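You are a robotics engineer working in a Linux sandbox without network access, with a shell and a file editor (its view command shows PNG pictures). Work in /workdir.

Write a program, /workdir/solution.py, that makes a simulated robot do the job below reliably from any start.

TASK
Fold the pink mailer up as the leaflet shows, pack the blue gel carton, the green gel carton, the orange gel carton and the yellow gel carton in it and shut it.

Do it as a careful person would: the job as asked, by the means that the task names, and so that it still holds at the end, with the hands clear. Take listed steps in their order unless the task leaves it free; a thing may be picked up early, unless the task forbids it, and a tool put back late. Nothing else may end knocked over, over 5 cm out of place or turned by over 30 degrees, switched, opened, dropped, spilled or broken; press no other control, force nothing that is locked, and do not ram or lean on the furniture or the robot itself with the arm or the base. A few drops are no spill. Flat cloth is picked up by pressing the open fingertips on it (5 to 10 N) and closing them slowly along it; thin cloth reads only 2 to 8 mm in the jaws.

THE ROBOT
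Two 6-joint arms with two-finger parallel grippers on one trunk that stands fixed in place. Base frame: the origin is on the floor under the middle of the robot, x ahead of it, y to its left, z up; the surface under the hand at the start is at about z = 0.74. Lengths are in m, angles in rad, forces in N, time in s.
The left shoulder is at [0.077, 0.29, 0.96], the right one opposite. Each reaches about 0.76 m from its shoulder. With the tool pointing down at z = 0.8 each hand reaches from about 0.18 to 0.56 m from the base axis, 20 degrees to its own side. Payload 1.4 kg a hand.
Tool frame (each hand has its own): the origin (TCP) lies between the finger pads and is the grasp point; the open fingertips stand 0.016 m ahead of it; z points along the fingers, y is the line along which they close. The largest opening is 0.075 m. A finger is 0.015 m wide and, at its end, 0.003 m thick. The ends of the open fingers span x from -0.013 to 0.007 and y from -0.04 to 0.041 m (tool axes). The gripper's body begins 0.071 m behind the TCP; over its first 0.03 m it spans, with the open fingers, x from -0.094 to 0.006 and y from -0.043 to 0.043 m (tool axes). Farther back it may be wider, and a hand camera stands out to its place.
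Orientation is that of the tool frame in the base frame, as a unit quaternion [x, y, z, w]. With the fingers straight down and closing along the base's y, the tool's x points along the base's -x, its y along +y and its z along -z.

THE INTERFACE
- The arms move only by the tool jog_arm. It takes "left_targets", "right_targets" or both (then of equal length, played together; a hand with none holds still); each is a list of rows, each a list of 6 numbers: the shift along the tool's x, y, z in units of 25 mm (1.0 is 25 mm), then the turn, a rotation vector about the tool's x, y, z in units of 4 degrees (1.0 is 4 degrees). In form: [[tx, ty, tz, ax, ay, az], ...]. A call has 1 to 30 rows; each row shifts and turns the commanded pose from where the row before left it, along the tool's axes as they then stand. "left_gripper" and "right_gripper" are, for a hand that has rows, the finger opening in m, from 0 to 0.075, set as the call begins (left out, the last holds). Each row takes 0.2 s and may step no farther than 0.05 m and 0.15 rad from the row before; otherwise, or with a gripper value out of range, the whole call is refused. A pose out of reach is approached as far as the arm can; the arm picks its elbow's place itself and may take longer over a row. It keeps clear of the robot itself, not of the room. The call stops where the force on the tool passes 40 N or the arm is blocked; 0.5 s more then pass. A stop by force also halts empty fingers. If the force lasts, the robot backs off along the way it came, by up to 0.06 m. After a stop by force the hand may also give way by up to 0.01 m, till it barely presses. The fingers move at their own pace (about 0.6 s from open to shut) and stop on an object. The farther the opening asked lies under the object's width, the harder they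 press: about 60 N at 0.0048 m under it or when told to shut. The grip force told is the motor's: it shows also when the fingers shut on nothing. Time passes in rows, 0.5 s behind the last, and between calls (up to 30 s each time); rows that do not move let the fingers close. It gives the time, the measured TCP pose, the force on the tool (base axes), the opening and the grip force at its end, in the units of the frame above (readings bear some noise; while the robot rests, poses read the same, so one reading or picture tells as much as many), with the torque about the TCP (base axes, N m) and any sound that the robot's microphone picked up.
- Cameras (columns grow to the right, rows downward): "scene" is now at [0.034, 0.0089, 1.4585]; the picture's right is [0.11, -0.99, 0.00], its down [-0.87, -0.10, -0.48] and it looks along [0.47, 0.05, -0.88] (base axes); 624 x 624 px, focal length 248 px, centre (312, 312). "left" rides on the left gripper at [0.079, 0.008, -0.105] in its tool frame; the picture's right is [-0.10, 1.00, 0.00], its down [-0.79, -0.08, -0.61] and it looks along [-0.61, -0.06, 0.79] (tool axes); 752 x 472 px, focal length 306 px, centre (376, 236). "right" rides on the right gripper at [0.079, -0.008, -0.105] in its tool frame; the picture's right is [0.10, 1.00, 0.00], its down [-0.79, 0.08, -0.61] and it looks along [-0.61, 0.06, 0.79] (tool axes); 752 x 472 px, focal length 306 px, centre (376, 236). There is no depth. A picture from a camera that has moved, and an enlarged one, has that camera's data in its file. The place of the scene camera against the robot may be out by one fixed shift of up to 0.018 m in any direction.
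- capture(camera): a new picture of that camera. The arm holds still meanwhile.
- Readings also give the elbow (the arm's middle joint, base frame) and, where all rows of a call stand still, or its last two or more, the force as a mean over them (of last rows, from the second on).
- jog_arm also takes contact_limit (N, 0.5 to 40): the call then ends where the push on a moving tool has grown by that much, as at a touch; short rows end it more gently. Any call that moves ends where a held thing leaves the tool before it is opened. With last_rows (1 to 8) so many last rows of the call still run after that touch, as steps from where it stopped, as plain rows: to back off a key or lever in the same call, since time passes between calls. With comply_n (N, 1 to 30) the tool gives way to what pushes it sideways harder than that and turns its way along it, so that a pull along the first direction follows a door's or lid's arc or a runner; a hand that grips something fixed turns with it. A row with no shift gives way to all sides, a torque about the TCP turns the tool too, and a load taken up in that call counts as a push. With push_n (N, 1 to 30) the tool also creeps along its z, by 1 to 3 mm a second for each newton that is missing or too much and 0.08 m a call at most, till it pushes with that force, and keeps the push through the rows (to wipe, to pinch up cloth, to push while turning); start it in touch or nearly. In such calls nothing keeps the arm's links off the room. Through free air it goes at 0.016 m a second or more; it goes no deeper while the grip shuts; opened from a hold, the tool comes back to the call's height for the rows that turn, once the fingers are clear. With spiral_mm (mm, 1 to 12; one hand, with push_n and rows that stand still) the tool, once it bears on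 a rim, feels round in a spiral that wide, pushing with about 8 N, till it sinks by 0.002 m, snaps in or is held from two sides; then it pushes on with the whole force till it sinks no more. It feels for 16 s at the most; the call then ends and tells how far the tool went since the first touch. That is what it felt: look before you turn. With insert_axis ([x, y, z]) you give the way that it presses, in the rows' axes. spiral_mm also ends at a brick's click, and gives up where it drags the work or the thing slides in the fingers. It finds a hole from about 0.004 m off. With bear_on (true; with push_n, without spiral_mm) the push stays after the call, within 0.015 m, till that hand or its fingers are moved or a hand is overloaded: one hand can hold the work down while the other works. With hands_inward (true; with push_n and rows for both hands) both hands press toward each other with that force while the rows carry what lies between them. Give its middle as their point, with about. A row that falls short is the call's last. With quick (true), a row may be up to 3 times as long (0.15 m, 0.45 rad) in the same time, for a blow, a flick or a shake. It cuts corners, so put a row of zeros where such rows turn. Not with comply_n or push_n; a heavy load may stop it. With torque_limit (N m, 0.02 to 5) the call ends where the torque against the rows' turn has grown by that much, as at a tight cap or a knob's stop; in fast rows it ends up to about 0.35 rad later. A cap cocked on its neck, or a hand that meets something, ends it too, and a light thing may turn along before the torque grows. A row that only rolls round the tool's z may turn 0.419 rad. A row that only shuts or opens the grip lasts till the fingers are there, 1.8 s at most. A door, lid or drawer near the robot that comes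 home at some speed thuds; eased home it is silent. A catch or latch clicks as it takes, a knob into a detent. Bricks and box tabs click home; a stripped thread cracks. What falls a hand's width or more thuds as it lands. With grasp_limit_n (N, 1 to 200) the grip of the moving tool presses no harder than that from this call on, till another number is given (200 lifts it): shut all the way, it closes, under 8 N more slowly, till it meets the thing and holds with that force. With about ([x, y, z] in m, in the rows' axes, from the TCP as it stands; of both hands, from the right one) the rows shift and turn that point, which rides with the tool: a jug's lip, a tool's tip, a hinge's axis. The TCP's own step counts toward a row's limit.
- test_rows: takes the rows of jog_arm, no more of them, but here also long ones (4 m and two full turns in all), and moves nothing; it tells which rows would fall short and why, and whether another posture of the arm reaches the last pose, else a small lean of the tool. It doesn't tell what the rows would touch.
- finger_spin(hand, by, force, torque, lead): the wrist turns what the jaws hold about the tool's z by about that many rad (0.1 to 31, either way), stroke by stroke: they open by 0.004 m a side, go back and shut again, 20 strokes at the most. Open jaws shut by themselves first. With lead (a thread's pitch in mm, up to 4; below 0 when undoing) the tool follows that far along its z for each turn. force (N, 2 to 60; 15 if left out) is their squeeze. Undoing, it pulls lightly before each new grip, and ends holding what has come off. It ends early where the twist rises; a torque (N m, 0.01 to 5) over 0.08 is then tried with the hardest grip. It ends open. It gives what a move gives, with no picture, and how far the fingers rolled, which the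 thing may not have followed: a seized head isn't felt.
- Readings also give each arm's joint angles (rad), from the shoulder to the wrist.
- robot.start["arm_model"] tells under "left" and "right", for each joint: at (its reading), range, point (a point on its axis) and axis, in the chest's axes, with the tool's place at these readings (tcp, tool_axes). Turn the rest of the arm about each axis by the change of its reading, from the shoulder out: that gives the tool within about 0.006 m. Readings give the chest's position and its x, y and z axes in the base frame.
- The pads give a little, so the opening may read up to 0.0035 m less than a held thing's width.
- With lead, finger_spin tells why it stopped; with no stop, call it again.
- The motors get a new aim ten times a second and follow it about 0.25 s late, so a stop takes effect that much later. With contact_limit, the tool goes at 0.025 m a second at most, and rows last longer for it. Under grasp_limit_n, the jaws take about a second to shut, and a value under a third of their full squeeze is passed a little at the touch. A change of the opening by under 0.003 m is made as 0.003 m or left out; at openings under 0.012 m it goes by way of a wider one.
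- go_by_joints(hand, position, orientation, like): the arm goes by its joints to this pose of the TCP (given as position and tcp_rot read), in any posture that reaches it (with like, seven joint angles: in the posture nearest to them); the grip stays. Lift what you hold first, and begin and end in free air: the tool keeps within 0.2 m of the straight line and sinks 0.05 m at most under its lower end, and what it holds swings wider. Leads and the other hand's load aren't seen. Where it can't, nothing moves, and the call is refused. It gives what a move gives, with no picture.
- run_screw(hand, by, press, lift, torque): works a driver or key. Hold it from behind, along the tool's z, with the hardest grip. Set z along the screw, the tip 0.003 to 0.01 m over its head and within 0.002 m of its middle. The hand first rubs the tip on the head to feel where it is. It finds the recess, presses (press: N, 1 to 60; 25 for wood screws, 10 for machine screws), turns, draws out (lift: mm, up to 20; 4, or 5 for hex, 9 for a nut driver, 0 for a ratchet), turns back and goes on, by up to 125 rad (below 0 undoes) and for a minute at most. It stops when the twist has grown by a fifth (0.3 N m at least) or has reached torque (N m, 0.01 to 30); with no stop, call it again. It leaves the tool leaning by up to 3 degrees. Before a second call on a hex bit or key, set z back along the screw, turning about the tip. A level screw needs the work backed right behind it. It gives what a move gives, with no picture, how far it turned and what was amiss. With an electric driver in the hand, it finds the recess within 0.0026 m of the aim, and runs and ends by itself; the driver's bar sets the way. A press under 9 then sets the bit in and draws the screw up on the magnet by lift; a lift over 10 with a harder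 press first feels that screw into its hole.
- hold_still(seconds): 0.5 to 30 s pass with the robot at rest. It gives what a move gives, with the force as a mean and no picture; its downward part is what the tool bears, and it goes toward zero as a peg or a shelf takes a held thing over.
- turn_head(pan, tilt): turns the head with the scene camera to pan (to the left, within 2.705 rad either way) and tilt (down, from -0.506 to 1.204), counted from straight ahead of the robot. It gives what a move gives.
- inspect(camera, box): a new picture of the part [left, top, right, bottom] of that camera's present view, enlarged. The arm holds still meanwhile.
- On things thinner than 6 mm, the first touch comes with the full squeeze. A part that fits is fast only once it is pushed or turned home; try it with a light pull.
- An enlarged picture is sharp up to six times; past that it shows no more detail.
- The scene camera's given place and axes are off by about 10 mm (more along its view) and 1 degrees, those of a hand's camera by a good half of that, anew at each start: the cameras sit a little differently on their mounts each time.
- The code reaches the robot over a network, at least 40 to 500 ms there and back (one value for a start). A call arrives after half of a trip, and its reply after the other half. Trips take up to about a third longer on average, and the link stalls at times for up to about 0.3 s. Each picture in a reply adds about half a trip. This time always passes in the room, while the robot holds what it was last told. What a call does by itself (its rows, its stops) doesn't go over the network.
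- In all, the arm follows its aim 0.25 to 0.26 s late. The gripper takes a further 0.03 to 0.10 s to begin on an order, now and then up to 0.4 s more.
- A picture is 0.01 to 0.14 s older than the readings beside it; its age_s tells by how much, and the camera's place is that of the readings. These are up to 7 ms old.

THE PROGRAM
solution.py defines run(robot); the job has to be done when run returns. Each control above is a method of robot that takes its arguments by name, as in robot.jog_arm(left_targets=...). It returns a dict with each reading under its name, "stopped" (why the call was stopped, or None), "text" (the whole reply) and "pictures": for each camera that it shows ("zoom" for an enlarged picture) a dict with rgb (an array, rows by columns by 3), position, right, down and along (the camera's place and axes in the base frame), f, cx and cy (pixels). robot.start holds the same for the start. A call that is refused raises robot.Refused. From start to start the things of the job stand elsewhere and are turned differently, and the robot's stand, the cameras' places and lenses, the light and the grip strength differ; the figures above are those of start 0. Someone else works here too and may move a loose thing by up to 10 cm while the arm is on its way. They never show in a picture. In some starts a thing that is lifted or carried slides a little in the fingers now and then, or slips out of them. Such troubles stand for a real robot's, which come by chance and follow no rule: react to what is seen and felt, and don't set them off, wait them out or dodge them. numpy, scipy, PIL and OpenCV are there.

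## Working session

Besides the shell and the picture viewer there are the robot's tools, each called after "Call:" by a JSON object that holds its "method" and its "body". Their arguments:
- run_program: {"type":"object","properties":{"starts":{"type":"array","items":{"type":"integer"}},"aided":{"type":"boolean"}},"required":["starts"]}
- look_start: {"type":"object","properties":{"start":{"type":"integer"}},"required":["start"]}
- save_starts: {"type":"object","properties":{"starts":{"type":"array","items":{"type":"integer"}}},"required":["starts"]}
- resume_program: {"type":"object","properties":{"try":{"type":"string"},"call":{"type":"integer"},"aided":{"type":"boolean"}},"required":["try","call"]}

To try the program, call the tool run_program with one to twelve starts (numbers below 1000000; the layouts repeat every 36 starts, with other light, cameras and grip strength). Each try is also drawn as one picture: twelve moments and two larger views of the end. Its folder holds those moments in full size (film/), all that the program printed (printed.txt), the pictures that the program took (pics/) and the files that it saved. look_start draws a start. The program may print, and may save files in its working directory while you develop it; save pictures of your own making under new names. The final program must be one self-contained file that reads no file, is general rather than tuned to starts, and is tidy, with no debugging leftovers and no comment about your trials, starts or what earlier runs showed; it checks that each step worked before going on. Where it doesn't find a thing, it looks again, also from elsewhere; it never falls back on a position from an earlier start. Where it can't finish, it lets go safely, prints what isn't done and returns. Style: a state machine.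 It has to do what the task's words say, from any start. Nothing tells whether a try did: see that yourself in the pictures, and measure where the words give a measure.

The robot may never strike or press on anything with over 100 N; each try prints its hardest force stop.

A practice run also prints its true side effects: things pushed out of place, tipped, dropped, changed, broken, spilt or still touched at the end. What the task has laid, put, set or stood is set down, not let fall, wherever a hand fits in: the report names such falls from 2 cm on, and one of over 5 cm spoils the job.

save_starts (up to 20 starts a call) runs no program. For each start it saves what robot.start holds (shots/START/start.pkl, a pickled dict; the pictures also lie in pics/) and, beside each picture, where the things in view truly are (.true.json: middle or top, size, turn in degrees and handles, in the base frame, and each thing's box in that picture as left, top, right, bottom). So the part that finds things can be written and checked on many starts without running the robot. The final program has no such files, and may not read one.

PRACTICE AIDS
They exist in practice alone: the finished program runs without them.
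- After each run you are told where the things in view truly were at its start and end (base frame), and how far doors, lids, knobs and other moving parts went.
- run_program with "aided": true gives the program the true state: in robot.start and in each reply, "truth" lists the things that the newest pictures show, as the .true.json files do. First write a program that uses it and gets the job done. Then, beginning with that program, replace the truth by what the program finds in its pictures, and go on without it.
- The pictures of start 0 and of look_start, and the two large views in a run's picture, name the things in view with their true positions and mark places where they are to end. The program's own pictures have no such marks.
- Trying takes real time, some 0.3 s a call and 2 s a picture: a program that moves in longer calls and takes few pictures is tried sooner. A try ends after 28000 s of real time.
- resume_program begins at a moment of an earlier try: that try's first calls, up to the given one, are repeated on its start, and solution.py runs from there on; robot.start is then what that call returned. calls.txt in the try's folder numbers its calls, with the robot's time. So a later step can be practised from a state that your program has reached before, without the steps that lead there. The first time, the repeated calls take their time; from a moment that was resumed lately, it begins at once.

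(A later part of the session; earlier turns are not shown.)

```bash
cd /workdir && cat src/35_tracks.py src/37_moves.py
```

```text
# ---------------------------------------------------------------- tracks
# A track is a row of stations in the mailer's frame. Each station offers the same number of tool poses (ways); the
# planner picks one way for each station, changing between neighbouring ways only.

WANTED_JOINT_ROOM, LEAST_JOINT_ROOM, MOST_STRAIN = 0.3, 0.07, 0.16


def tool_grid():
    """Orientations of a tool that points down or aslant, and for each its neighbours."""
    ways = []
    for tilt in np.arange(0, 73, 12) * DEG:
        for heading in np.linspace(0, 2 * np.pi, max(1, round(28 * np.sin(tilt))), endpoint=False):
            lean = turn(tilt * np.array([np.cos(heading), np.sin(heading), 0]))
            ways.append(lean @ about(2, np.arange(20) * np.pi / 10) @ about(1, np.pi))
    ways = np.concatenate(ways)
    quaternions = Rotation.from_matrix(ways).as_quat().astype('f4')
    nearness = abs(quaternions @ quaternions.T)
    neighbours = np.argsort(-nearness, axis=1)[:, :13]
    apart = 2 * np.arccos(np.minimum(np.take_along_axis(nearness, neighbours, 1), 1))
    return ways, neighbours, 3 * apart ** 2


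GRID, GRID_NEIGHBOURS, GRID_STEP_COST = tool_grid()


def at_origin(angles):
    return Mailer.lying(0, 0, 0, angles)


def shortfall(value, wanted, least):
    """0 from the wanted value up, 1 at the least one and infinite below it."""
    return np.where(value >= least, (np.maximum(wanted - value, 0) / (wanted - least)) ** 2, np.inf)


class Station:
    """Tool poses to choose from, the mailer's shape meanwhile and the force that the fingertips are to exert."""

    def __init__(self, mailer, tips, axes, gap=0.0, touch=True, held=(), force=None, cost=0.0, spot=TIP):
        self.mailer, self.gap, self.touch, self.held, self.force = mailer, gap, touch, held, force
        self.axes, self.spot = axes, np.broadcast_to(spot, (len(axes), 3))
        self.tcp = tips - axes @ TIP
        self.cost = cost + self.hand_cost(mailer)

    def hand_cost(self, mailer):
        room = hand_room(mailer, self.tcp, self.axes, self.gap, WANTED_ROOM, self.touch, self.held)
        return shortfall(room, WANTED_ROOM, LEAST_ROOM)


class Plan:
    """One arm's way along a track."""

    def __init__(self, track, side, ways, q, cost):
        self.track, self.side, self.ways, self.q, self.cost = track, side, ways, q, cost

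    def balls(self):
        return np.concatenate([arm_balls(q, self.side, station.gap) for q, station in zip(self.q, self.track.stations)])


class Track:
    def __init__(self, stations, neighbours=None, step_cost=None, **facts):
        count = len(stations[0].tcp)
        self.stations, self.facts = stations, facts
        self.neighbours = np.arange(count)[:, None] if neighbours is None else neighbours
        self.step_cost = np.zeros(self.neighbours.shape) if step_cost is None else step_cost
        self.cost = self.pruned(np.array([station.cost for station in stations]))

    def pruned(self, cost):
        """The costs, with the ways ruled out that no chain through all stations uses."""
        for order in (range(len(cost)), range(len(cost) - 1, -1, -1)):
            for before, now in zip(order, order[1:]):
                cost[now][np.isinf(cost[before][self.neighbours]).all(1)] = np.inf
        return cost

    def solve(self, mailer, side, blocks=(), other=None):
        """The cheapest plan for one arm with the mailer where it lies, or None."""
        cost, postures = self.cost.copy(), np.zeros(self.cost.shape + (6,))
        shift = mailer.place * (1, 1, 0)
        for k, station in enumerate(self.stations):
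            ways = np.flatnonzero(np.isfinite(cost[k] + (cost[k - 1][self.neighbours].min(1) if k else 0)))
            postures[k, ways] = joints_for(station.tcp[ways] @ mailer.axes.T + shift,
                                           mailer.axes @ station.axes[ways], side)
            cost[k] += shortfall(joint_room(postures[k]), WANTED_JOINT_ROOM, LEAST_JOINT_ROOM)
            if np.isinf(cost[k]).all():
                return None
        cost, scene = self.pruned(cost), Scene(mailer, blocks, other)
        checked = np.zeros(cost.shape, bool)
        for breadth in (0.3, 1.0, 3.0, np.inf):
            through, ways = self.cheapest(cost)
            if ways is None or checked[np.arange(len(ways)), ways].all():
                break
            for k, station in enumerate(self.stations):
                new = np.flatnonzero(~checked[k] & (through[k] < through[k].min() + breadth))
                if len(new):
                    cost[k, new] += self.arm_cost(station, new, scene, side, postures[k, new])
                    checked[k, new] = True
        through, ways = self.cheapest(cost)
        if ways is None:
            return None
        return Plan(self, side, ways, postures[np.arange(len(ways)), ways], through[0].min() / len(ways))

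    @staticmethod
    def arm_cost(station, ways, scene, side, q):
        """What it costs that the arm comes near things, or that the command for a push comes near its limits."""
        shape = scene.mailer.folded(station.mailer.angles)
        room = np.minimum(scene.outer_room(q, side, station.gap, WANTED_ROOM),
                          card_room(shape, link_balls(arm_chain(q, side)[0]), WANTED_ROOM).min(1))
        cost = shortfall(room, WANTED_ROOM, LEAST_ROOM)
        if station.force is not None:
            command = q + spot_rates(q, side, station.spot[ways, None]) @ (shape.axes @ station.force) / STIFFNESS
            cost += shortfall(joint_room(command), 0.1, 0.04) + shortfall(-abs(command - q).max(1), -0.07, -MOST_STRAIN)
            cost += shortfall(Scene(None).outer_room(command, side, station.gap, WANTED_ROOM), WANTED_ROOM, LEAST_ROOM)
        return cost

    def cheapest(self, cost):
        """The cost of the best chain through each way of each station, and the best chain."""
        ahead, behind = cost.copy(), cost.copy()
        for k in range(1, len(cost)):
            behind[k] += (behind[k - 1][self.neighbours] + self.step_cost).min(1)
            ahead[-1 - k] += (ahead[-k][self.neighbours] + self.step_cost).min(1)
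        if np.isinf(ahead[0]).all():
            return None, None
        ways = [ahead[0].argmin()]
        for k in range(1, len(cost)):
            near = self.neighbours[ways[-1]]
            ways.append(near[(ahead[k][near] + self.step_cost[ways[-1]]).argmin()])
        return ahead + behind - np.where(np.isinf(cost), 0, cost), np.array(ways)


def solve_pair(work, hold, mailer, side, blocks):
    """Plans for a working arm and for the other arm, which holds the mailer down; None if they don't fit together."""
    first, holder = work.solve(mailer, side, blocks), hold.solve(mailer, -side, blocks)
    if not (first and holder):
        return None
    pairs = [(first, hold.solve(mailer, -side, blocks, first.balls()))]
    if not pairs[0][1] or pairs[0][1].cost > holder.cost + 0.3:
        pairs.append((work.solve(mailer, side, blocks, holder.balls()), holder))
    return min((pair for pair in pairs if all(pair)), key=lambda pair: pair[0].cost + pair[1].cost, default=None)
# ---------------------------------------------------------------- the tracks of the single folds

OVERFOLD = 140 * DEG
HOLD_PRESS, WALL_PRESS = 18.0, 12.0
PRY_BACK, PINCH_DEPTH = 4.0, 18.0


def kept(angle):
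    """The angle that a crease springs back to from a fold."""
    return 0.64 * (angle - 10 * DEG)


def combinations(*choices):
    return [column.ravel() for column in np.meshgrid(*choices, indexing='ij')]


def tip_reach(axes, normal):
    """How far a fingertip stands out from its middle in some direction."""
    x, y, z = np.moveaxis(normal @ axes, -1, 0)
    return (5.0 * abs(x) + 1.5 * abs(y) + 1.5 * (1 + z))[..., None]


def on_outside(mailer, name, flat, axes):
    """Where the shut fingertips are when they lie at a point behind a panel and the fingers touch its face or edge.

    Also gives how far the tips then stand off the panel.
    """
    panel, balls = PANELS[name], hand_balls(0, FINE_FINGER)[:2 * len(FINE_FINGER)]
    local = np.reshape(flat, (-1, 1, 3)) + (balls[:, :3] - TIP) @ np.swapaxes(mailer.frames[name][1].T @ axes, -1, -2)
    beyond = np.maximum((local @ panel.normals.T - panel.offsets).max(-1), 0)
    radii = balls[:, 3]
    depth = np.where(beyond < radii, local[..., 2] + np.sqrt(np.maximum(radii ** 2 - beyond ** 2, 0)), 0).max(-1)
    return mailer.point(name, flat - np.multiply.outer(depth + BOARD / 2, UP)), depth


def panel_spot(name, out, along):
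    """The flat point of a panel that lies so far out from its crease and at that place along it."""
    panel = PANELS[name]
    return panel.hinge + np.multiply.outer(out, panel.outward) + np.multiply.outer(along, abs(panel.axis))


def jaw_axes(closing, pointing, sign, lean):
    """Tools that close along a line and, from pointing one way, lean about that line."""
    y = np.multiply.outer(sign, closing)
    z = np.multiply.outer(np.cos(lean), pointing) + np.multiply.outer(np.sin(lean), np.cross(closing, pointing))
    return np.stack([np.cross(y, z), y, z], -1)


def pry_press(squeeze, roll):
    """How hard the inner finger has to press; less once the rising panel keeps it from sliding."""
    return (squeeze + 2.5) * np.interp(roll, [20 * DEG, 45 * DEG], [1.0, 0.72])


def pry_track(angles, name, length, places, top, squeeze=20.0):
    """One finger presses the parent just behind the crease, the other takes the edge, and the hand rolls over."""
    mailer, panel, rest = at_origin(angles), PANELS[name], angles.get(name, 0.0)
    sign, lean, along = combinations([1, -1], np.arange(-30, 31, 7.5) * DEG, places)
    axes = jaw_axes(panel.outward, -UP, sign, lean)
    width = length * np.cos(rest) + BOARD / 2 * np.sin(rest) + PRY_BACK
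    anchor = panel_spot(name, -PRY_BACK, along) + UP * (TABLE + BOARD + 5.5 * abs(np.sin(lean))[:, None])
    held = [other for other in PANELS if name in (other, PANELS[other].parent) and other != 'lid']

    def station(roll, angle, gap, back=0.0, **more):
        rolled = turn(roll * panel.axis)
        return Station(mailer.folded({name: angle}), anchor + rolled @ (panel.outward * gap / 2 + UP * back),
                       rolled @ axes, gap, held=held, **more)

    level = -BOARD / width if rest < 5 * DEG else 0.0
    stations = [station(level, rest, width + 4, 30 + 2 * length * np.sin(rest), touch=False, cost=8 * lean ** 2),
                station(level, rest, width + 4, 3)]
    inner = np.outer(sign, (0, -width / 2, 0))
    stations += [station(roll, rest + roll - level, width, force=-UP * pry_press(squeeze, roll), spot=TIP + inner)
                 for roll in np.linspace(level, top, 6)]
    stations += [station(top, kept(rest + top), width + 4, back, touch=back < 10) for back in (2, 35)]
    return Track(stations, name=name, width=width, inner=inner, top=top, squeeze=squeeze)


def hold_track(shapes, spots):
    """The shut fingers press the base down while the mailer goes through some shapes."""
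    ways = GRID[(GRID[:, 2, 2] < -0.45) & (np.arange(len(GRID)) % 2 == 0)]
    spots = np.array(spots, float)
    axes = np.tile(ways, (len(spots), 1, 1))
    tips = np.repeat(np.c_[spots, np.full(len(spots), TABLE + BOARD)], len(ways), 0) + UP * tip_reach(axes, UP)
    press = Station(shapes[0], tips, axes, force=-UP * HOLD_PRESS)
    for shape in shapes[1:]:
        press.cost = np.maximum(press.cost, press.hand_cost(shape))
    above = [Station(shape, tips + UP * 25, axes, touch=False) for shape in (shapes[0], shapes[-1])]
    return Track([above[0], press, above[1]])


def free_track(stations, **facts):
    return Track(stations, GRID_NEIGHBOURS, GRID_STEP_COST, **facts)


def push_station(mailer, name, spot, push=0.0, away=0.0, back=0.0):
    """The shut fingers touch the outside of a panel, or stand away from it or drawn back."""
    tips, depth = on_outside(mailer, name, spot, GRID)
    normal = mailer.way(name, UP)
    return Station(mailer, tips - away * normal - back * GRID[:, :, 2], GRID, touch=not back, force=push * normal,
                   held=[] if away else [name], cost=0.3 * shortfall(-depth, -6.0, -14.0))


def stroke_track(angles, name, spot, last, push):
    """The shut fingers come in behind a standing panel, push it over and let it spring back."""
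    mailer, rest, spot = at_origin(angles), angles.get(name, 0.0), np.array([*spot, 0.0])
    stations = [push_station(mailer, name, spot, away=14.0, back=25.0), push_station(mailer, name, spot, away=5.0)]
    for angle in np.linspace(rest, last, 2 + int((last - rest) / (14 * DEG))):
        stations.append(push_station(mailer.folded({name: angle}), name, spot, push))
    for angle in np.linspace(last, kept(last), 4)[1:]:
        stations.append(push_station(mailer.folded({name: angle}), name, spot))
    stations.append(push_station(mailer.folded({name: kept(last)}), name, spot, away=10.0, back=25.0))
    return free_track(stations)


def stepping(count, steps, reach=1):
    """Neighbours and their costs for ways whose last choice, one of some steps, may change from station to station."""
    index = np.arange(count)[:, None]
    change = np.clip(index % steps + np.arange(-reach, reach + 1), 0, steps - 1) - index % steps
    return index + change, 0.02 * change ** 2


def pinch_ways(name, edges, pointing, slants, bends=(0.0,)):
    """Ways to pinch a panel by its faces, coming in over one of some edge points and bending its crease some more.

    Gives two functions of the mailer's shape: the fingertips and tools that pinch, and the stations that lead there.
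    """
    panel, edges = PANELS[name], np.c_[edges, np.zeros(len(edges))]
    sign, slant, index, bend = combinations([1, -1], slants, np.arange(len(edges)), bends)
    grip = jaw_axes(UP, pointing, sign, slant)

    def pinch(shape, depth=PINCH_DEPTH):
        origin, axes = shape.frames[name]
        bent = axes @ turn(np.multiply.outer(bend, panel.axis))
        return origin + axes @ panel.hinge + apply(bent, edges[index] + depth * grip[:, :, 2] - panel.hinge), bent @ grip

    def lead_in(lying, pinched, cost=0.0):
        axes = pinch(pinched)[1]
        tips = lying.point(name, edges[index]) + PINCH_DEPTH * axes[:, :, 2] + 12 * sign[:, None] * axes[:, :, 1]
        return [Station(lying, tips - 40 * axes[:, :, 2], axes, 42.0, touch=False),
                Station(lying, tips, axes, 42.0, cost=cost)]

    return pinch, lead_in, bend


def fold_angles(first, last):
    """The angles of a crease on the way to a fold and, in three steps, back to where it then rests."""
    return np.r_[np.linspace(first, last, 2 + int((last - first) / (14 * DEG))), np.linspace(last, kept(last), 4)[1:]]


def front_track(angles, lead):
    """The fingers come down over the edge of the front wall, pinch it and fold it over; the table holds the base."""
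    mailer, edges = at_origin(angles), [(u, -LID_AT) for u in (-80, -45, 45, 80)]
    pinch, lead_in, _ = pinch_ways('front', edges, (0, 1, 0), np.arange(-60, 61, 10) * DEG)
    shapes = [mailer.folded({'front': angle}) for angle in fold_angles(angles['front'] + lead, OVERFOLD)]
    stations = lead_in(mailer, shapes[0])
    stations += [Station(shape, *pinch(shape), BOARD, held=['front'], force=-UP * WALL_PRESS) for shape in shapes]
    stations += [Station(shapes[-1], *pinch(shapes[-1]), 30.0, held=['front']),
                 Station(shapes[-1], *pinch(shapes[-1], -30.0), 30.0, touch=False)]
    return Track(stations, name='front')


def back_track(angles, side, lead, last):
    """The fingers pinch a back ear that stands off the table, and straighten it while they fold the back wall."""
    mailer, ear, bends = at_origin(angles), f'{SIDES[side]} back ear', np.arange(-20, 71, 10) * DEG
    edges = [(side * u, v) for u, v in ((142, 125), (151, 120), (159, 116), (167, 108), (167, 96))]
    slants = np.r_[32:60:4, 60:101:8] * DEG
    pinch, lead_in, bend = pinch_ways(ear, edges, (0, -1, 0), -side * slants, bends)
    shapes = [mailer.folded({'back': angle, ear: 0.0}) for angle in fold_angles(angles['back'] + lead, last)]
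    stations = lead_in(mailer, shapes[0], shortfall(-abs(bend - angles[ear]), -15 * DEG, -45 * DEG))
    for shape in shapes:
        jammed = bend > 4 * max(90 * DEG - shape.angles['back'], 0) + DEG
        stations.append(Station(shape, *pinch(shape), BOARD, held=['back', ear], force=-UP * WALL_PRESS,
                                cost=np.where(jammed, np.inf, 0.3 * bend ** 2)))
    stations += [Station(shape, *pinch(shape), 30.0, held=['back', ear]),
                 Station(shape, *pinch(shape, -30.0), 30.0, touch=False)]
    return Track(stations, *stepping(len(bend), len(bends), 2), name='back', bend=bend)


ROLL_SHAPES = np.array([(12, 6, 24), (24, 12, 30), (37, 18, 35), (50, 24, 40), (62, 30, 45), (73, 37, 50), (83, 45, 55),
                        (90, 54, 61), (90, 63, 68), (90, 72, 76), (90, 81, 83), (90, 90, 90)]) * DEG


def roll_track(angles, side):
    """One finger lifts the side flap and rolls it over; the other comes to lie outside the outer wall."""
    outer, top, inner = (f'{SIDES[side]} {part}' for part in ('outer', 'top', 'inner'))
    mailer, panel = at_origin(angles), PANELS[inner]
    tilts = np.arange(0, 65, 8) * DEG
    sign, lean, along, tilt = combinations([1, -1], np.arange(-40, 41, 10) * DEG, [-30.0, -12.0, 10.0], tilts)
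    upright = jaw_axes(panel.outward, -UP, sign, lean)
    tilted = turn(np.multiply.outer(-tilt, panel.axis))
    axes, across = tilted @ upright, tilted @ panel.outward
    stations = []
    for out, height, lead in ((86, 22, 0), (73, 4, 0), (53, 3, 8 * DEG), (45, 4, 16 * DEG)):
        tips = panel_spot(inner, out, along) + UP * (TABLE + height + tip_reach(axes, UP))
        stations.append(Station(mailer.folded({inner: angles[inner] + lead}), tips, axes, touch=height < 20))
    for shape_angles in ROLL_SHAPES:
        shape, total = mailer.folded(dict(zip((outer, top, inner), shape_angles))), shape_angles.sum()
        tips = on_outside(shape, inner, panel_spot(inner, 36.0, along), axes)[0]
        if total < 130 * DEG:
            stations.append(Station(shape.folded({inner: shape_angles[2] + 0.4 * max(70 * DEG - total, 0)}), tips, axes))
            continue
        normal = -shape.way(outer, UP)
        gap = (BOARD / 2 - (tips - shape.point(outer, PANELS[outer].hinge)) @ normal) / (across @ normal)
        best = np.argmin(abs(tilt - np.clip(0.45 * (260 * DEG - total), 0, 48 * DEG)))
        gap = float(np.clip(gap[best], 9.5, 70))
        stations.append(Station(shape, tips + across * gap / 2, axes, gap, held=[outer, top, inner],
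                                cost=np.where(abs(tilt - tilt[best]) < DEG, 0, np.inf)))
    middle = tips + across * gap / 2
    stations += [Station(shape, middle + UP * up, axes, 30.0, touch=up == 0, held=[outer, top, inner]) for up in (0, 60)]
    index = np.arange(len(tilt))
    change = np.clip(index[:, None] % len(tilts) + np.arange(-2, 3), 0, len(tilts) - 1) - index[:, None] % len(tilts)
    return Track(stations, index[:, None] + change, 0.02 * change ** 2)


def pinch_track(shapes, name, tips, slants, folds, gap=26.0):
    """The fingers pinch a panel by its faces and take it through some shapes.

    folds gives for each shape the range of angles that the pinched panel's own crease may have.
    """
    panel, tips = PANELS[name], np.array(tips, float)
    steps = np.arange(min(low for low, _ in folds), max(high for _, high in folds) + DEG, 10 * DEG)
    sign, slant, index, fold = combinations([1, -1], slants, np.arange(len(tips)), steps)
    grip, flat = jaw_axes(UP, -panel.outward, sign, slant), np.c_[tips[index], np.zeros(len(index))]

    def station(shape, span, back=0.0, **more):
        origin, parent = shape.frames[panel.parent]
        own = parent @ turn(np.multiply.outer(fold, panel.axis))
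        points = origin + parent @ panel.hinge + apply(own, flat - panel.hinge - back * grip[:, :, 2])
        allowed = (fold > span[0] - 5.01 * DEG) & (fold < span[1] + 5.01 * DEG)
        return Station(shape.folded({name: np.mean(span)}), points, own @ grip, held=[name],
                       cost=np.where(allowed, 0, np.inf), **more)

    stations = [station(shapes[0], folds[0], 50, gap=gap, touch=False), station(shapes[0], folds[0], gap=gap)]
    stations += [station(shape, span, gap=BOARD) for shape, span in zip(shapes, folds)]
    stations += [station(shapes[-1], folds[-1], gap=gap), station(shapes[-1], folds[-1], 50, gap=gap, touch=False)]
    index = np.arange(len(fold))
    change = np.clip(index[:, None] % len(steps) + np.arange(-2, 3), 0, len(steps) - 1) - index[:, None] % len(steps)
    return Track(stations, index[:, None] + change, 0.02 * change ** 2, fold=fold)
```

```bash
cd /workdir && cat src/40_motion.py src/60_hands.py exp/common.py exp/a.py build.py dev/mock.py dev/feas.py dev/fm.py
```

```text
# ---------------------------------------------------------------- moving the arms

NOMINAL_MOUNT = {1: ((79.0, 7.6, -105.2), (-28.45, -31.36, 91.84)), -1: ((79.0, -8.0, -104.2), (-30.55, -27.71, 81.17))}
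FLEX_PER_NM = np.array([0, 0, 0, 0.6, 0.6, 0.6]) * DEG
STICTION = np.array([0.26, 0.70, 0.44, 0.41, 0.44, 0.40]) * DEG


class Arm:
    """One arm. Postures are true joint angles: the readings corrected by what its camera has shown."""

    def __init__(self, name, side):
        self.name, self.side = name, side
        self.offsets = np.zeros(6)
        place, rotation = NOMINAL_MOUNT[side]
        self.mount = np.array(place), turn(np.array(rotation) * DEG)
        self.reading = self.command = self.aim = None
        self.gap = self.opening = 75.0
        self.lean = np.zeros(6)
        self.adrift = True

    def read(self, reply):
        angles = reply[self.name + '_joint angles']
        self.reading = np.array([-self.side * angles[0], angles[1], angles[3], angles[4],
                                 self.side * (angles[5] - np.pi / 2), -self.side * angles[6]])
        self.gap = 1000 * reply[self.name + '_finger_gap']

    def true(self, reading):
        return reading + self.offsets - FLEX_PER_NM * gravity_load(reading)

    def as_read(self, q):
        return q - self.offsets + FLEX_PER_NM * gravity_load(q)

    @property
    def q(self):
        return self.true(self.reading)

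    @property
    def pose(self):
        return tool_pose(self.q, self.side)

    def point(self, spot=TIP):
        tcp, axes = self.pose
        return tcp + axes @ spot

    def posture(self, point, axes, spot=TIP):
        """The posture that brings a spot of the tool to a point."""
        return joints_for(point - apply(axes, spot), axes, self.side)

    def balls(self):
        return arm_balls(self.q, self.side, self.gap)

    def commands(self, path, force=None, spot=TIP):
        """Commands that take the soft, sticking joints along a path while a spot of the tool pushes with a force."""
        leans = []
        for step in np.diff(np.vstack([self.aim, path]), axis=0):
            self.lean = np.clip(self.lean + step / (0.08 * DEG), -1, 1)
            leans.append(self.lean)
        self.aim = path[-1]
        commands = self.as_read(path) + STICTION * np.array(leans)
        if force is not None:
            rates = spot_rates(path, self.side, np.reshape(spot, (-1, 1, 3)))
            commands = commands + apply(rates, np.asarray(force, float)) / STIFFNESS
        return commands

    def rows_to(self, commands):
        """Rows of jog_arm that lead from the present command through the given ones."""
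        places, axes = tool_pose(np.vstack([self.command, commands]), self.side)
        back = np.swapaxes(axes[:-1], 1, 2)
        return np.c_[apply(back, np.diff(places, axis=0)) / 25, turn_vector(back @ axes[1:]) / (4 * DEG)].tolist()


class Body:
    """Both arms and the link to the robot."""

    def __init__(self, robot):
        self.robot = robot
        self.arms = self.left, self.right = Arm('left', 1), Arm('right', -1)
        self.log = []
        self.take(robot.start)
        for arm in self.arms:
            arm.command, arm.aim = arm.reading, arm.q

    def other(self, arm):
        return self.arms[arm is self.left]

    def take(self, reply):
        self.reply = reply
        for arm in self.arms:
            arm.read(reply)
            self.log.append((arm.name, arm.command, arm.reading, reply['t'], reply.get('stopped')))

    def anchor(self, arm, reading):
        """Give the arm an absolute command, so that the rows start from a known pose."""
        tcp, axes = tool_pose(reading, arm.side)
        arm.command, arm.adrift = reading, False
        self.take(self.robot.go_by_joints(hand=arm.name, position=(tcp / 1000).tolist(),
                                          orientation=Rotation.from_matrix(axes).as_quat().tolist()))
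        arm.aim = arm.true(reading)

    def move(self, arm, path, force=None, spot=TIP, **options):
        self.send({arm: arm.commands(np.atleast_2d(path), force, spot)}, **options)

    def wait(self, seconds):
        self.take(self.robot.hold_still(seconds=seconds))

    def settle(self, arm, tolerance=0.7):
        """Nudge a free arm until its readings are where it is meant to be."""
        for _ in range(4):
            error = arm.aim - arm.q
            if np.linalg.norm(error * JOINT_REACH) < 1.5 * tolerance:
                break
            wrong = abs(error * JOINT_REACH) > tolerance / 2
            lean = np.where(wrong, np.sign(error), arm.lean)
            step = wrong * error + 0.85 * STICTION * (lean - arm.lean)
            arm.lean = lean
            self.send({arm: np.array([arm.command + step] * 2)})

    def send(self, commands, **options):
        """Play joint commands (one a row) for one or both arms."""
        count = max(map(len, commands.values()))
        commands = {arm: rows[np.minimum(np.arange(count), len(rows) - 1)] for arm, rows in commands.items()}
        sizes = np.max([np.linalg.norm(np.reshape(arm.rows_to(rows), (-1, 2, 3)), axis=2).max(1)
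                        for arm, rows in commands.items()], axis=0)
        clock = np.r_[0, np.cumsum(np.floor(sizes / 1.8) + 1)]
        ticks = np.arange(1, clock[-1] + 1)
        commands = {arm: np.stack([np.interp(ticks, clock, column) for column in np.vstack([arm.command, rows]).T], 1)
                    for arm, rows in commands.items()}
        for first in range(0, len(ticks), 30):
            call = dict(options)
            for arm, rows in commands.items():
                part = rows[first:first + 30]
                call[arm.name + '_targets'] = arm.rows_to(part)
                call[arm.name + '_gripper'] = arm.opening / 1000
                arm.command = part[-1]
            self.take(self.robot.jog_arm(**call))
            if self.reply['stopped'] or 'short by' in self.reply['text']:
                for arm in commands:
                    arm.command, arm.aim, arm.adrift = arm.reading, arm.q, True
                raise Trouble(f"the arm was stopped: {self.reply['stopped'] or self.reply['text']}")


def timed(path, side, step):
    """Postures along a path, one for each row, with the tool moving step mm a row at most."""
    fine = np.vstack([path[0]] + [joint_line(a, b, 2.0) for a, b in zip(path, path[1:])])
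    places, axes = tool_pose(fine, side)
    turns = np.linalg.norm(turn_vector(np.swapaxes(axes[:-1], 1, 2) @ axes[1:]), axis=1)
    cost = np.maximum(np.linalg.norm(np.diff(places, axis=0), axis=1) / step, turns / min(0.11, step / 120))
    clock = np.r_[0, np.cumsum(cost + 1e-9)]
    ticks = np.linspace(0, clock[-1], int(clock[-1]) + 2)[1:]
    return np.stack([np.interp(ticks, clock, column) for column in fine.T], 1)


def straight(corners, side, step, turn_step=3 * DEG):
    """Postures, one for each row, that take the fingertips along straight lines through some postures.

    Also gives for each how many corners lie behind it.
    """
    tcp, axes = tool_pose(np.asarray(corners), side)
    tips, turns = tcp + axes @ TIP, turn_vector(np.swapaxes(axes[:-1], 1, 2) @ axes[1:])
    rows = np.maximum(np.linalg.norm(np.diff(tips, axis=0), axis=1) / step, np.linalg.norm(turns, axis=1) / turn_step)
    clock = np.r_[0, np.cumsum(rows + 1e-6)]
    progress = np.interp(np.linspace(0, clock[-1], int(clock[-1]) + 2)[1:], clock, np.arange(len(tips)))
    k = np.minimum(progress.astype(int), len(turns) - 1)
    share = (progress - k)[:, None]
    axes = axes[k] @ turn(turns[k] * share)
    path = joints_for(tips[k] + share * (tips[k + 1] - tips[k]) - axes @ TIP, axes, side)
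    return np.where(np.isnan(path), np.asarray(corners)[k + 1], path), progress


def between(values, progress):
    values = np.asarray(values, float)
    return np.stack([np.interp(progress, np.arange(len(values)), column) for column in values.T], -1)
# ---------------------------------------------------------------- carrying out the tracks

CREASE = 0.07 / DEG
PARKED = np.array([1.2, 0.1, 1.7, 1.3, 0.0, 0.0])


class Hands:
    """Takes the arms along their plans."""

    def __init__(self, body):
        self.body, self.mailer, self.blocks = body, None, []

    def arm(self, plan):
        return self.body.arms[plan.side < 0]

    def go(self, arm, q, load=None, room=15.0):
        scene = Scene(self.mailer, self.blocks, self.body.other(arm).balls(), load)
        self.body.move(arm, timed(find_path(scene, arm.side, arm.opening, arm.aim, q, room), arm.side, 35.0))

    def park(self, arm):
        parked = PARKED * (arm.side, 1, 1, 1, 1, 1)
        if abs(arm.aim - parked).max() > 0.05:
            self.go(arm, parked)

    def slide(self, arm, corners, step=8.0, **options):
        """Take the fingertips along straight lines from where they are through some postures."""
        self.body.move(arm, straight([arm.aim, *corners], arm.side, step)[0], **options)

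    def stay(self, arm, rows, force=None, spot=TIP, **options):
        self.body.move(arm, [arm.aim] * rows, force, spot, **options)

    def draw_back(self, arm, distance):
        tcp, axes = tool_pose(arm.aim, arm.side)
        q = joints_for(tcp - distance * axes[:, 2], axes, arm.side)
        self.slide(arm, [q if joint_room(q) > 0 else joints_for(tcp + distance * UP, axes, arm.side)])

    def reach(self, plan):
        """Bring an arm to the second station of its plan."""
        arm = self.arm(plan)
        arm.opening = plan.track.stations[0].gap
        self.go(arm, plan.q[0])
        self.slide(arm, plan.q[1:2], grasp_limit_n=200)
        self.body.settle(arm)
        return arm

    def pry(self, plan):
        """Lift a flat panel by its edge far enough to leave it standing off the table."""
        arm, body, facts = self.reach(plan), self.body, plan.track.facts
        panel, width, inner = PANELS[facts['name']], facts['width'], facts['inner'][plan.ways[0]]
        tcp, axes = tool_pose(plan.q[2], arm.side)
        rolls = np.arange(0, facts['top'] + BOARD / width, 1.5 * DEG)
        path = arm.posture(tcp + axes @ (TIP + inner),
                           turn(np.multiply.outer(rolls, self.mailer.way(panel.parent, panel.axis))) @ axes, TIP + inner)
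        presses = np.outer(pry_press(facts['squeeze'], rolls), -UP)
        press = presses[0]
        body.move(arm, [plan.q[2]] * 3, press / 4, TIP - 0.3 * inner)
        arm.opening = width - 1
        self.stay(arm, 2, press / 4, TIP - 0.3 * inner)
        self.stay(arm, 4, np.outer([0.4, 0.7, 1, 1], press), TIP + 0.2 * inner)
        arm.opening = width - 16
        self.stay(arm, 4, press, TIP + 0.2 * inner, grasp_limit_n=facts['squeeze'])
        self.stay(arm, 3, press, TIP + np.outer([0.5, 0.8, 1], inner))
        self.note('shut', arm)  #DBG
        for part in np.array_split(np.arange(len(path)), 3):
            if arm.gap > arm.opening + 0.8:
                body.move(arm, path[part], presses[part], TIP + inner)
                press = presses[part[-1]]
                self.note('roll', arm)  #DBG
        if arm.gap > arm.opening + 0.8:
            body.wait(6)
        self.stay(arm, 5, np.outer([0.8, 0.6, 0.4, 0.2, 0.1], press), TIP + inner)
        arm.opening = min(arm.gap + 6, 75.0)
        self.stay(arm, 2)
        self.draw_back(arm, 35.0)
        self.note('off', arm)  #DBG

    def fold(self, plan, first, last, presses):
        """Follow stations of a plan with a pinched wall, pressing down and bearing the moment of its crease."""
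        arm, wall, stations = self.arm(plan), plan.track.facts['name'], plan.track.stations[first:last + 1]
        path, progress = straight(plan.q[first:last + 1], arm.side, 4.0, 2.5 * DEG)
        angles = between([[station.mailer.angles[wall]] for station in stations], progress)
        rest = kept(np.maximum(angles, angles[0]))
        press = np.interp(progress, [0, last - first], presses)[:, None]
        tcp, axes = tool_pose(path, arm.side)
        panel, along = PANELS[wall], (tcp[-1] - self.mailer.place) @ self.mailer.axes[:, 0]
        lever = np.clip(CREASE * 2 * EAR_AT * (angles - rest) / WALL_PRESS, 0, 110)
        centre = self.mailer.point('base', panel.hinge + (np.clip(along, -90, 90), 0, 0) - lever * panel.outward)
        self.body.move(arm, path, -UP * press, apply(np.swapaxes(axes, 1, 2), centre - tcp))
        self.note('fold %.0f' % (angles[-1, 0] / DEG), arm)  #DBG

    def pinch(self, arm, q):
        """Shut the fingers on a panel while going to a posture."""
        arm.opening = 0.0
        self.body.move(arm, np.r_[np.linspace(arm.aim, q, 4)[1:], [q] * 2])
        self.note('pinch', arm)  #DBG
        if not 0.3 * BOARD < arm.gap < 3 * BOARD:
            raise Trouble('the fingers missed the card')

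    def overfold(self, plan):
        """Pinch a wall and fold it far over, wait till its crease has given, bring it back and let go."""
        arm, top = self.reach(plan), len(plan.q) - 6
        self.pinch(arm, plan.q[2])
        self.fold(plan, 2, 3, (0, WALL_PRESS))
        for k in range(3, top, 2):
            self.fold(plan, k, min(k + 2, top), (WALL_PRESS, WALL_PRESS))
        self.body.wait(9)
        self.note('held', arm, True)  #DBG
        self.fold(plan, top, top + 2, (WALL_PRESS, WALL_PRESS))
        self.fold(plan, top + 2, top + 3, (WALL_PRESS, 0))
        arm.opening = plan.track.stations[-1].gap
        self.stay(arm, 2)
        self.slide(arm, plan.q[-1:])
        self.note('off', arm)  #DBG
import pickle
np.set_printoptions(suppress=True,precision=1,linewidth=200)
CAL7={'left':([0.75,-0.16,0.75,-0.67,-1.69,0.77],[-1.8,8.24,6.56],[0.07,0.05,-0.29]),'right':([0.62,0.39,-1.41,1.72,-2.81,1.28],[0.89,-0.66,3.35],[0.26,0.22,0.41])}
TRUE_NAMES={'front':'front wall','back':'back wall','tuck':'tuck flap'}
def true_name(n):
    n=TRUE_NAMES.get(n,n).replace('outer','outer wall').replace('inner','inner wall').replace(' top',' wall top').replace(' wing',' lid wing')
    return 'pink mailer '+n
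KNOWN={}
def true_mailer(truth):
    for t in truth: KNOWN[t['name']]=t
    m=KNOWN['pink mailer']; ang={}
    for n in PANELS:
        t=KNOWN.get(true_name(n))
        if t and 'now' in t: ang[n]=t['now']*DEG
    yaw=m['yaw']*DEG
    ts=[t for t in truth if 'pivot' in t and t['name'] in map(true_name,('front','back','left outer','right outer'))]
    c=np.array(m['centre'][:2])*1000
    if len(ts)>=3:
        nom={true_name('front'):(0,-66.5),true_name('back'):(0,66.5),true_name('left outer'):(-108.3,0),true_name('right outer'):(108.3,0)}
        A=np.array([nom[t['name']] for t in ts]+[(0,0)]); B=np.array([t['pivot'][:2] for t in ts]+[m['centre'][:2]])*1000
        a,b=A-A.mean(0),B-B.mean(0); y2=np.arctan2((a[:,0]*b[:,1]-a[:,1]*b[:,0]).sum(),(a*b).sum())
        if abs(np.angle(np.exp(1j*(y2-yaw))))<DEG: yaw=y2; c=B.mean(0)-about(2,yaw)[:2,:2]@A.mean(0)
    return Mailer.lying(*c,yaw,ang)
class Lab(Hands):
    def __init__(s,robot,cal=CAL7):
        s.robot=robot; b=Body(robot); Hands.__init__(s,b); s.mock='Mock' in str(robot)
        for arm in b.arms:
            arm.offsets=np.array(cal[arm.name][0])*DEG; arm.aim=arm.q
        truth=robot.capture(camera='scene')['truth']
        s.mailer=true_mailer(robot.start.get('truth',[])+truth)
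        s.blocks=[Block(np.array(t['centre'])*1000,(100,60,45),t['yaw']*DEG) for t in truth if 'gel carton' in t['name']]
        for arm in b.arms: b.anchor(arm,arm.reading)
    def angles(s,m): return ' '.join('%s=%.0f'%(k.replace('left ','L').replace('right ','R').replace(' ear','E'),v/DEG) for k,v in m.angles.items() if abs(v)>1.5*DEG)
    def note(s,tag,arm,pic=False):
        r=s.body.reply; tr=s.robot.capture(camera='scene')['truth'] if pic else r.get('truth',[]); m=true_mailer(tr)
        t,R=tool_pose(arm.aim,arm.side); A=about(2,s.mailer.heading); c=np.array(KNOWN['pink mailer']['centre'])*1000
        f=lambda v:' '.join('%.0f'%x for x in v@A)
        print(f' {tag:8s}{arm.name[0]} t{r["t"]:.0f} gap {arm.gap:.1f} lag',f(arm.point()-t-R@TIP),'rot',f(turn_vector(arm.pose[1]@R.T)/DEG),'F',f(np.array(r[arm.name+'_wrist_force'])),'|',s.angles(m),'| moved',f(c-s.mailer.place),'%.0f'%((m.heading-s.mailer.heading)/DEG))
    def clear(s,expect={}):
        for arm in s.body.arms: s.park(arm)
        tr=s.robot.capture(camera='scene')['truth']; s.mailer=true_mailer(tr); seen={t['name'] for t in tr}
        guess={k:v for k,v in expect.items() if true_name(k) not in seen}
        for k,v in guess.items(): KNOWN[true_name(k)]={'now':v}
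        s.mailer=s.mailer.folded({k:v*DEG for k,v in guess.items()})
        if s.mock: s.expect={**getattr(s,'expect',{}),**{k:v*DEG for k,v in expect.items()}}; s.mailer=s.mailer.folded(s.expect)
        print('seen',s.mailer.place[:2],'lid %.1f'%(s.mailer.heading/DEG+90),s.angles(s.mailer),*(['guessed',list(guess)] if guess else []),'t',s.body.reply['t'])
    def pick(s,options):
        out=[]
        for t,h in options:
            for side in(1,-1):
                p=solve_pair(t,h,s.mailer,side,s.blocks) if h else (t.solve(s.mailer,side,s.blocks),)
                if p and p[0]: out.append(p)
        if not out: raise Trouble('no plan')
        best=min(out,key=lambda p:sum(x.cost for x in p))
        for p in best:
            k=min(2,len(p.q)-2); t,R=tool_pose(p.q[k],p.side); print('plan',SIDES[-p.side],'cost %.2f'%p.cost,'tip',(t+R@TIP-s.mailer.place)@s.mailer.axes,'z',R[:,2]@s.mailer.axes*10,'x',R[:,0]@s.mailer.axes*10,*(['bend',(p.track.facts['bend'][p.ways]/DEG).round().astype(int)] if 'bend' in p.track.facts else []))
        return best
def run(robot):
    lab=Lab(robot)
    try: lab.clear(); steps(lab)
    except Trouble as e: print('TROUBLE',e)
    finally: pickle.dump(lab.body.log,open('log.pkl','wb'))
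def steps(lab):
    A=lambda:lab.mailer.angles
    lab.clear({'front':83})
    p,=lab.pick([(pry_track(A(),'left back ear',62.2,[85.,92,100],48*DEG,12),None)]); lab.pry(p); lab.clear({'left back ear':25})
    lab.overfold(*lab.pick([(back_track(A(),-1,0,62*DEG),None)])); lab.clear({'back':30,'left back ear':15})
    lab.overfold(*lab.pick([(back_track(A(),sd,ld*DEG,135*DEG),None) for sd in SIDES for ld in(0,20)])); lab.clear({'back':83})
import sys,glob
read=lambda ps,keep: '\n\n'.join(''.join(l for l in open(p) if keep or not l.rstrip().endswith('#DBG')).rstrip()+'\n' for p in ps)
core=sorted(glob.glob('/workdir/src/[0-9]*.py')); final=sys.argv[1:]==['final']
parts=core if final else core+sys.argv[1:]
open('/workdir/solution.py','w').write(read(parts,not final))
open('/workdir/dev/core.py','w').write(read(core,True))
compile(open('/workdir/solution.py').read(),'solution.py','exec')
"""dry run of solution.py against an ideal arm with no physics"""
import sys,pickle,runpy,copy,time,os; sys.path.insert(0,'/workdir/dev')
import json
from core import *
class Refused(Exception): pass
class Mock:
    Refused=Refused
    def __init__(s,n):
        s.start=pickle.load(open(f'/workdir/shots/{n}/start.pkl','rb'))
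        s.start['truth']=json.load(open(f'/workdir/shots/{n}/pics/000_scene.true.json'))['things']
        s.pose={h:[np.array(s.start[h+'_position'])*1000,Rotation.from_quat(s.start[h+'_tcp_rot']).as_matrix()] for h in('left','right')}
        s.q={h:joints_for(*s.pose[h],sd) for h,sd in(('left',1),('right',-1))}; s.gap={'left':.075,'right':.075}; s.t=0; s.calls=0
    def reply(s):
        r=dict(s.start); r.update(t=s.t,stopped=None,text=''); s.calls+=1
        for h,sd in(('left',1),('right',-1)):
            q=joints_for(*s.pose[h],sd); q=s.q[h]=np.clip(s.q[h],q-STICTION,q+STICTION); r[h+'_joint angles']=[-sd*q[0],q[1],0,q[2],q[3],np.pi/2+sd*q[4],-sd*q[5]]; r[h+'_finger_gap']=s.gap[h]
        return r
    def jog_arm(s,**k):
        for h,sd in(('left',1),('right',-1)):
            rows=k.get(h+'_targets') or []
            assert len(rows)<=30
            for r in np.array(rows):
                assert np.linalg.norm(r[:3])*25<=50 and np.linalg.norm(r[3:])*4*DEG<=0.15,r
                p,R=s.pose[h]; s.pose[h]=[p+R@r[:3]*25,R@turn(r[3:]*4*DEG)]
                q=joints_for(*s.pose[h],sd); s.q[h]=np.clip(s.q[h],q-STICTION,q+STICTION); assert joint_room(q)>-0.002 or (q[2]>0.26 and joint_room(np.r_[q[:2],1,q[3:]])>-0.002),(h,q)
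            if h+'_gripper' in k: s.gap[h]=k[h+'_gripper'] or 0.0027; assert 0<=s.gap[h]<=0.075
        s.t+=0.7+0.2*max(len(k.get(h+'_targets') or []) for h in s.gap); return s.reply()
    def go_by_joints(s,hand,position,orientation,like=None):
        s.pose[hand]=[np.array(position)*1000,Rotation.from_quat(orientation).as_matrix()]; return s.reply()
    def hold_still(s,seconds): s.t+=seconds; return s.reply()
    def turn_head(s,**k): return s.reply()
    def capture(s,camera): return dict(pictures={camera:s.start['pictures'][camera]},truth=s.start['truth'])
    def inspect(s,camera,box): return dict(pictures={'zoom':s.start['pictures'][camera]},truth=s.start['truth'])
if __name__=='__main__':
    os.makedirs('/tmp/mock',exist_ok=True); os.chdir('/tmp/mock')
    for n in sys.argv[1:]:
        t=time.time(); r=Mock(int(n)); runpy.run_path('/workdir/solution.py')['run'](r); print('start',n,'sim',round(r.t),'calls',r.calls,'cpu',round(time.time()-t,1))
import sys,time,pickle; sys.path.insert(0,'/workdir/dev')
from core import *
np.set_printoptions(suppress=True,precision=1,linewidth=200)
def shapes_of(t,idx=None):
    n=len(t.stations); return [t.stations[i].mailer for i in (idx or [0,n//3,n//2,n-5,n-1])]
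def grid(us,vs): return [(u,v) for u in us for v in vs]
def steps():
    S={}; A={}
    S['pry back']=[(pry_track({},'back',60.6,[-117.,117],50*DEG),None)]
    S['pry back60']=[(pry_track({},'back',60.6,[-117.,117],62*DEG),None)]
    for rest,first in((20,40),(30,50),(36,56)):
        S[f'back{rest}']=[(wall_track({'back':rest*DEG},'back',nm+' back ear',[(sd*u,v) for u in(112,124) for v in(100,)],-sd*np.arange(-80,81,10)*DEG,first*DEG),None) for sd,nm in SIDES.items()]
    S['pry front']=[(pry_track(A,'front',63,[-90.,-60,-30,0,30,60,90],50*DEG),None)]
    for rest,first in((20,40),(30,50)):
        S[f'front{rest}']=[(wall_track({'front':rest*DEG},'front','front',[(u,-100) for u in(-80,-40,0,40,80)],np.arange(-60,61,15)*DEG,first*DEG),None)]
    A['back']=83*DEG
    S['pry frontB']=[(pry_track(A,'front',63,[-90.,-60,-30,0,30,60,90],50*DEG),None)]
    S[f'front30B']=[(wall_track({**A,'front':30*DEG},'front','front',[(u,-100) for u in(-80,-40,0,40,80)],np.arange(-60,61,15)*DEG,50*DEG),None)]
    return S
def best(opts,m,blocks=()):
    out=[]
    for t,h in opts:
        for side in(1,-1):
            if h is None:
                p=t.solve(m,side,blocks)
                if p: out.append((p.cost,side))
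            else:
                p=solve_pair(t,h,m,side,blocks)
                if p: out.append((p[0].cost+p[1].cost,side))
    return min(out) if out else None
def table(S,places,lids):
    names=list(S)
    print(' '*18,' '.join(f'{n.replace("left","L").replace("right","R").replace("front","F").replace("back","B").replace(" ","")[:7]:>7s}' for n in names))
    for x,y in places:
      for lid in lids:
        m=Mailer.lying(x,y,(lid-90)*DEG); t0=time.time(); row=[]
        for n in names:
            b=best(S[n],m); row.append('   -   ' if b is None else f'{b[0]:6.2f}{"LR"[b[1]<0]}')
        print(f'{x:4d}{y:5d} lid{lid:4d} ',' '.join(row),f'{time.time()-t0:.1f}s',flush=True)
def counts(S):
    for k,o in S.items():
        print(k,[[int(np.isfinite(s.cost).sum()) for s in t.stations]+[int(np.isfinite(t.cost[0]).sum())] for t,h in o],[np.isfinite(h.cost).sum(1)[0] for t,h in o if h])
if __name__=='__main__':
    S=steps(); counts(S); table(S,[(400,-70),(350,0),(380,80),(340,150),(300,200)],[0,30,60,90])
def why(t,m,side,blocks=(),other=None):
    """per station: ways left after hand room / joints / arm room"""
    out=[]; shift=m.place*(1,1,0); sc=Scene(m,blocks,other)
    for k,s in enumerate(t.stations):
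        w=np.flatnonzero(np.isfinite(t.cost[k])); q=joints_for(s.tcp[w]@m.axes.T+shift,m.axes@s.axes[w],side)
        ok=joint_room(q)>LEAST_JOINT_ROOM
        if not ok.any():
            r=np.nan_to_num(np.minimum(q-JOINT_LOW,JOINT_HIGH-q),nan=-9); i=r.min(1).argmax() if len(r) else None
            out.append('none' if i is None else 'far' if r[i].min()==-9 else f'j{r[i].argmin()}'); continue
        c=Track.arm_cost(s,w[ok],sc,side,q[ok]); out.append(f'{ok.sum()}/{np.isfinite(c).sum()}')
    return ' '.join(out)
from feas import *
def fmap(opts,lids,xs=range(250,601,50),ys=range(350,-251,-50)):
    print('      '+'   '.join(f'lid {l:<4d}'.ljust(len(ys)) for l in lids))
    for x in xs[::-1]:
        row=[]
        for lid in lids:
            s=''
            for y in ys:
                b=best(opts,Mailer.lying(x,y,(lid-90)*DEG))
                s+='.' if b is None else ('LR' if b[0]<0.3 else 'lr')[b[1]<0]
            row.append(s)
        print(f'{x:4d}  '+'   '.join(row),flush=True)
if __name__=='__main__':
    A={**dict.fromkeys(PANELS,0.0),'front':83*DEG}
    fmap([(back_track(A,sd,t*DEG),None) for sd in SIDES for t in(30,40)],[-20,0,20,40,60,80,100])
    W={**A,'left wing':80*DEG,'right wing':80*DEG}
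    import core,inspect
    src=inspect.getsource(back_track).replace('np.arange(40, 91, 5)','np.arange(20, 71, 5)'); exec(src,core.__dict__)
    fmap([(core.back_track(W,sd,t*DEG),None) for sd in SIDES for t in(30,40)],[-20,0,20,40,60,80,100])
```

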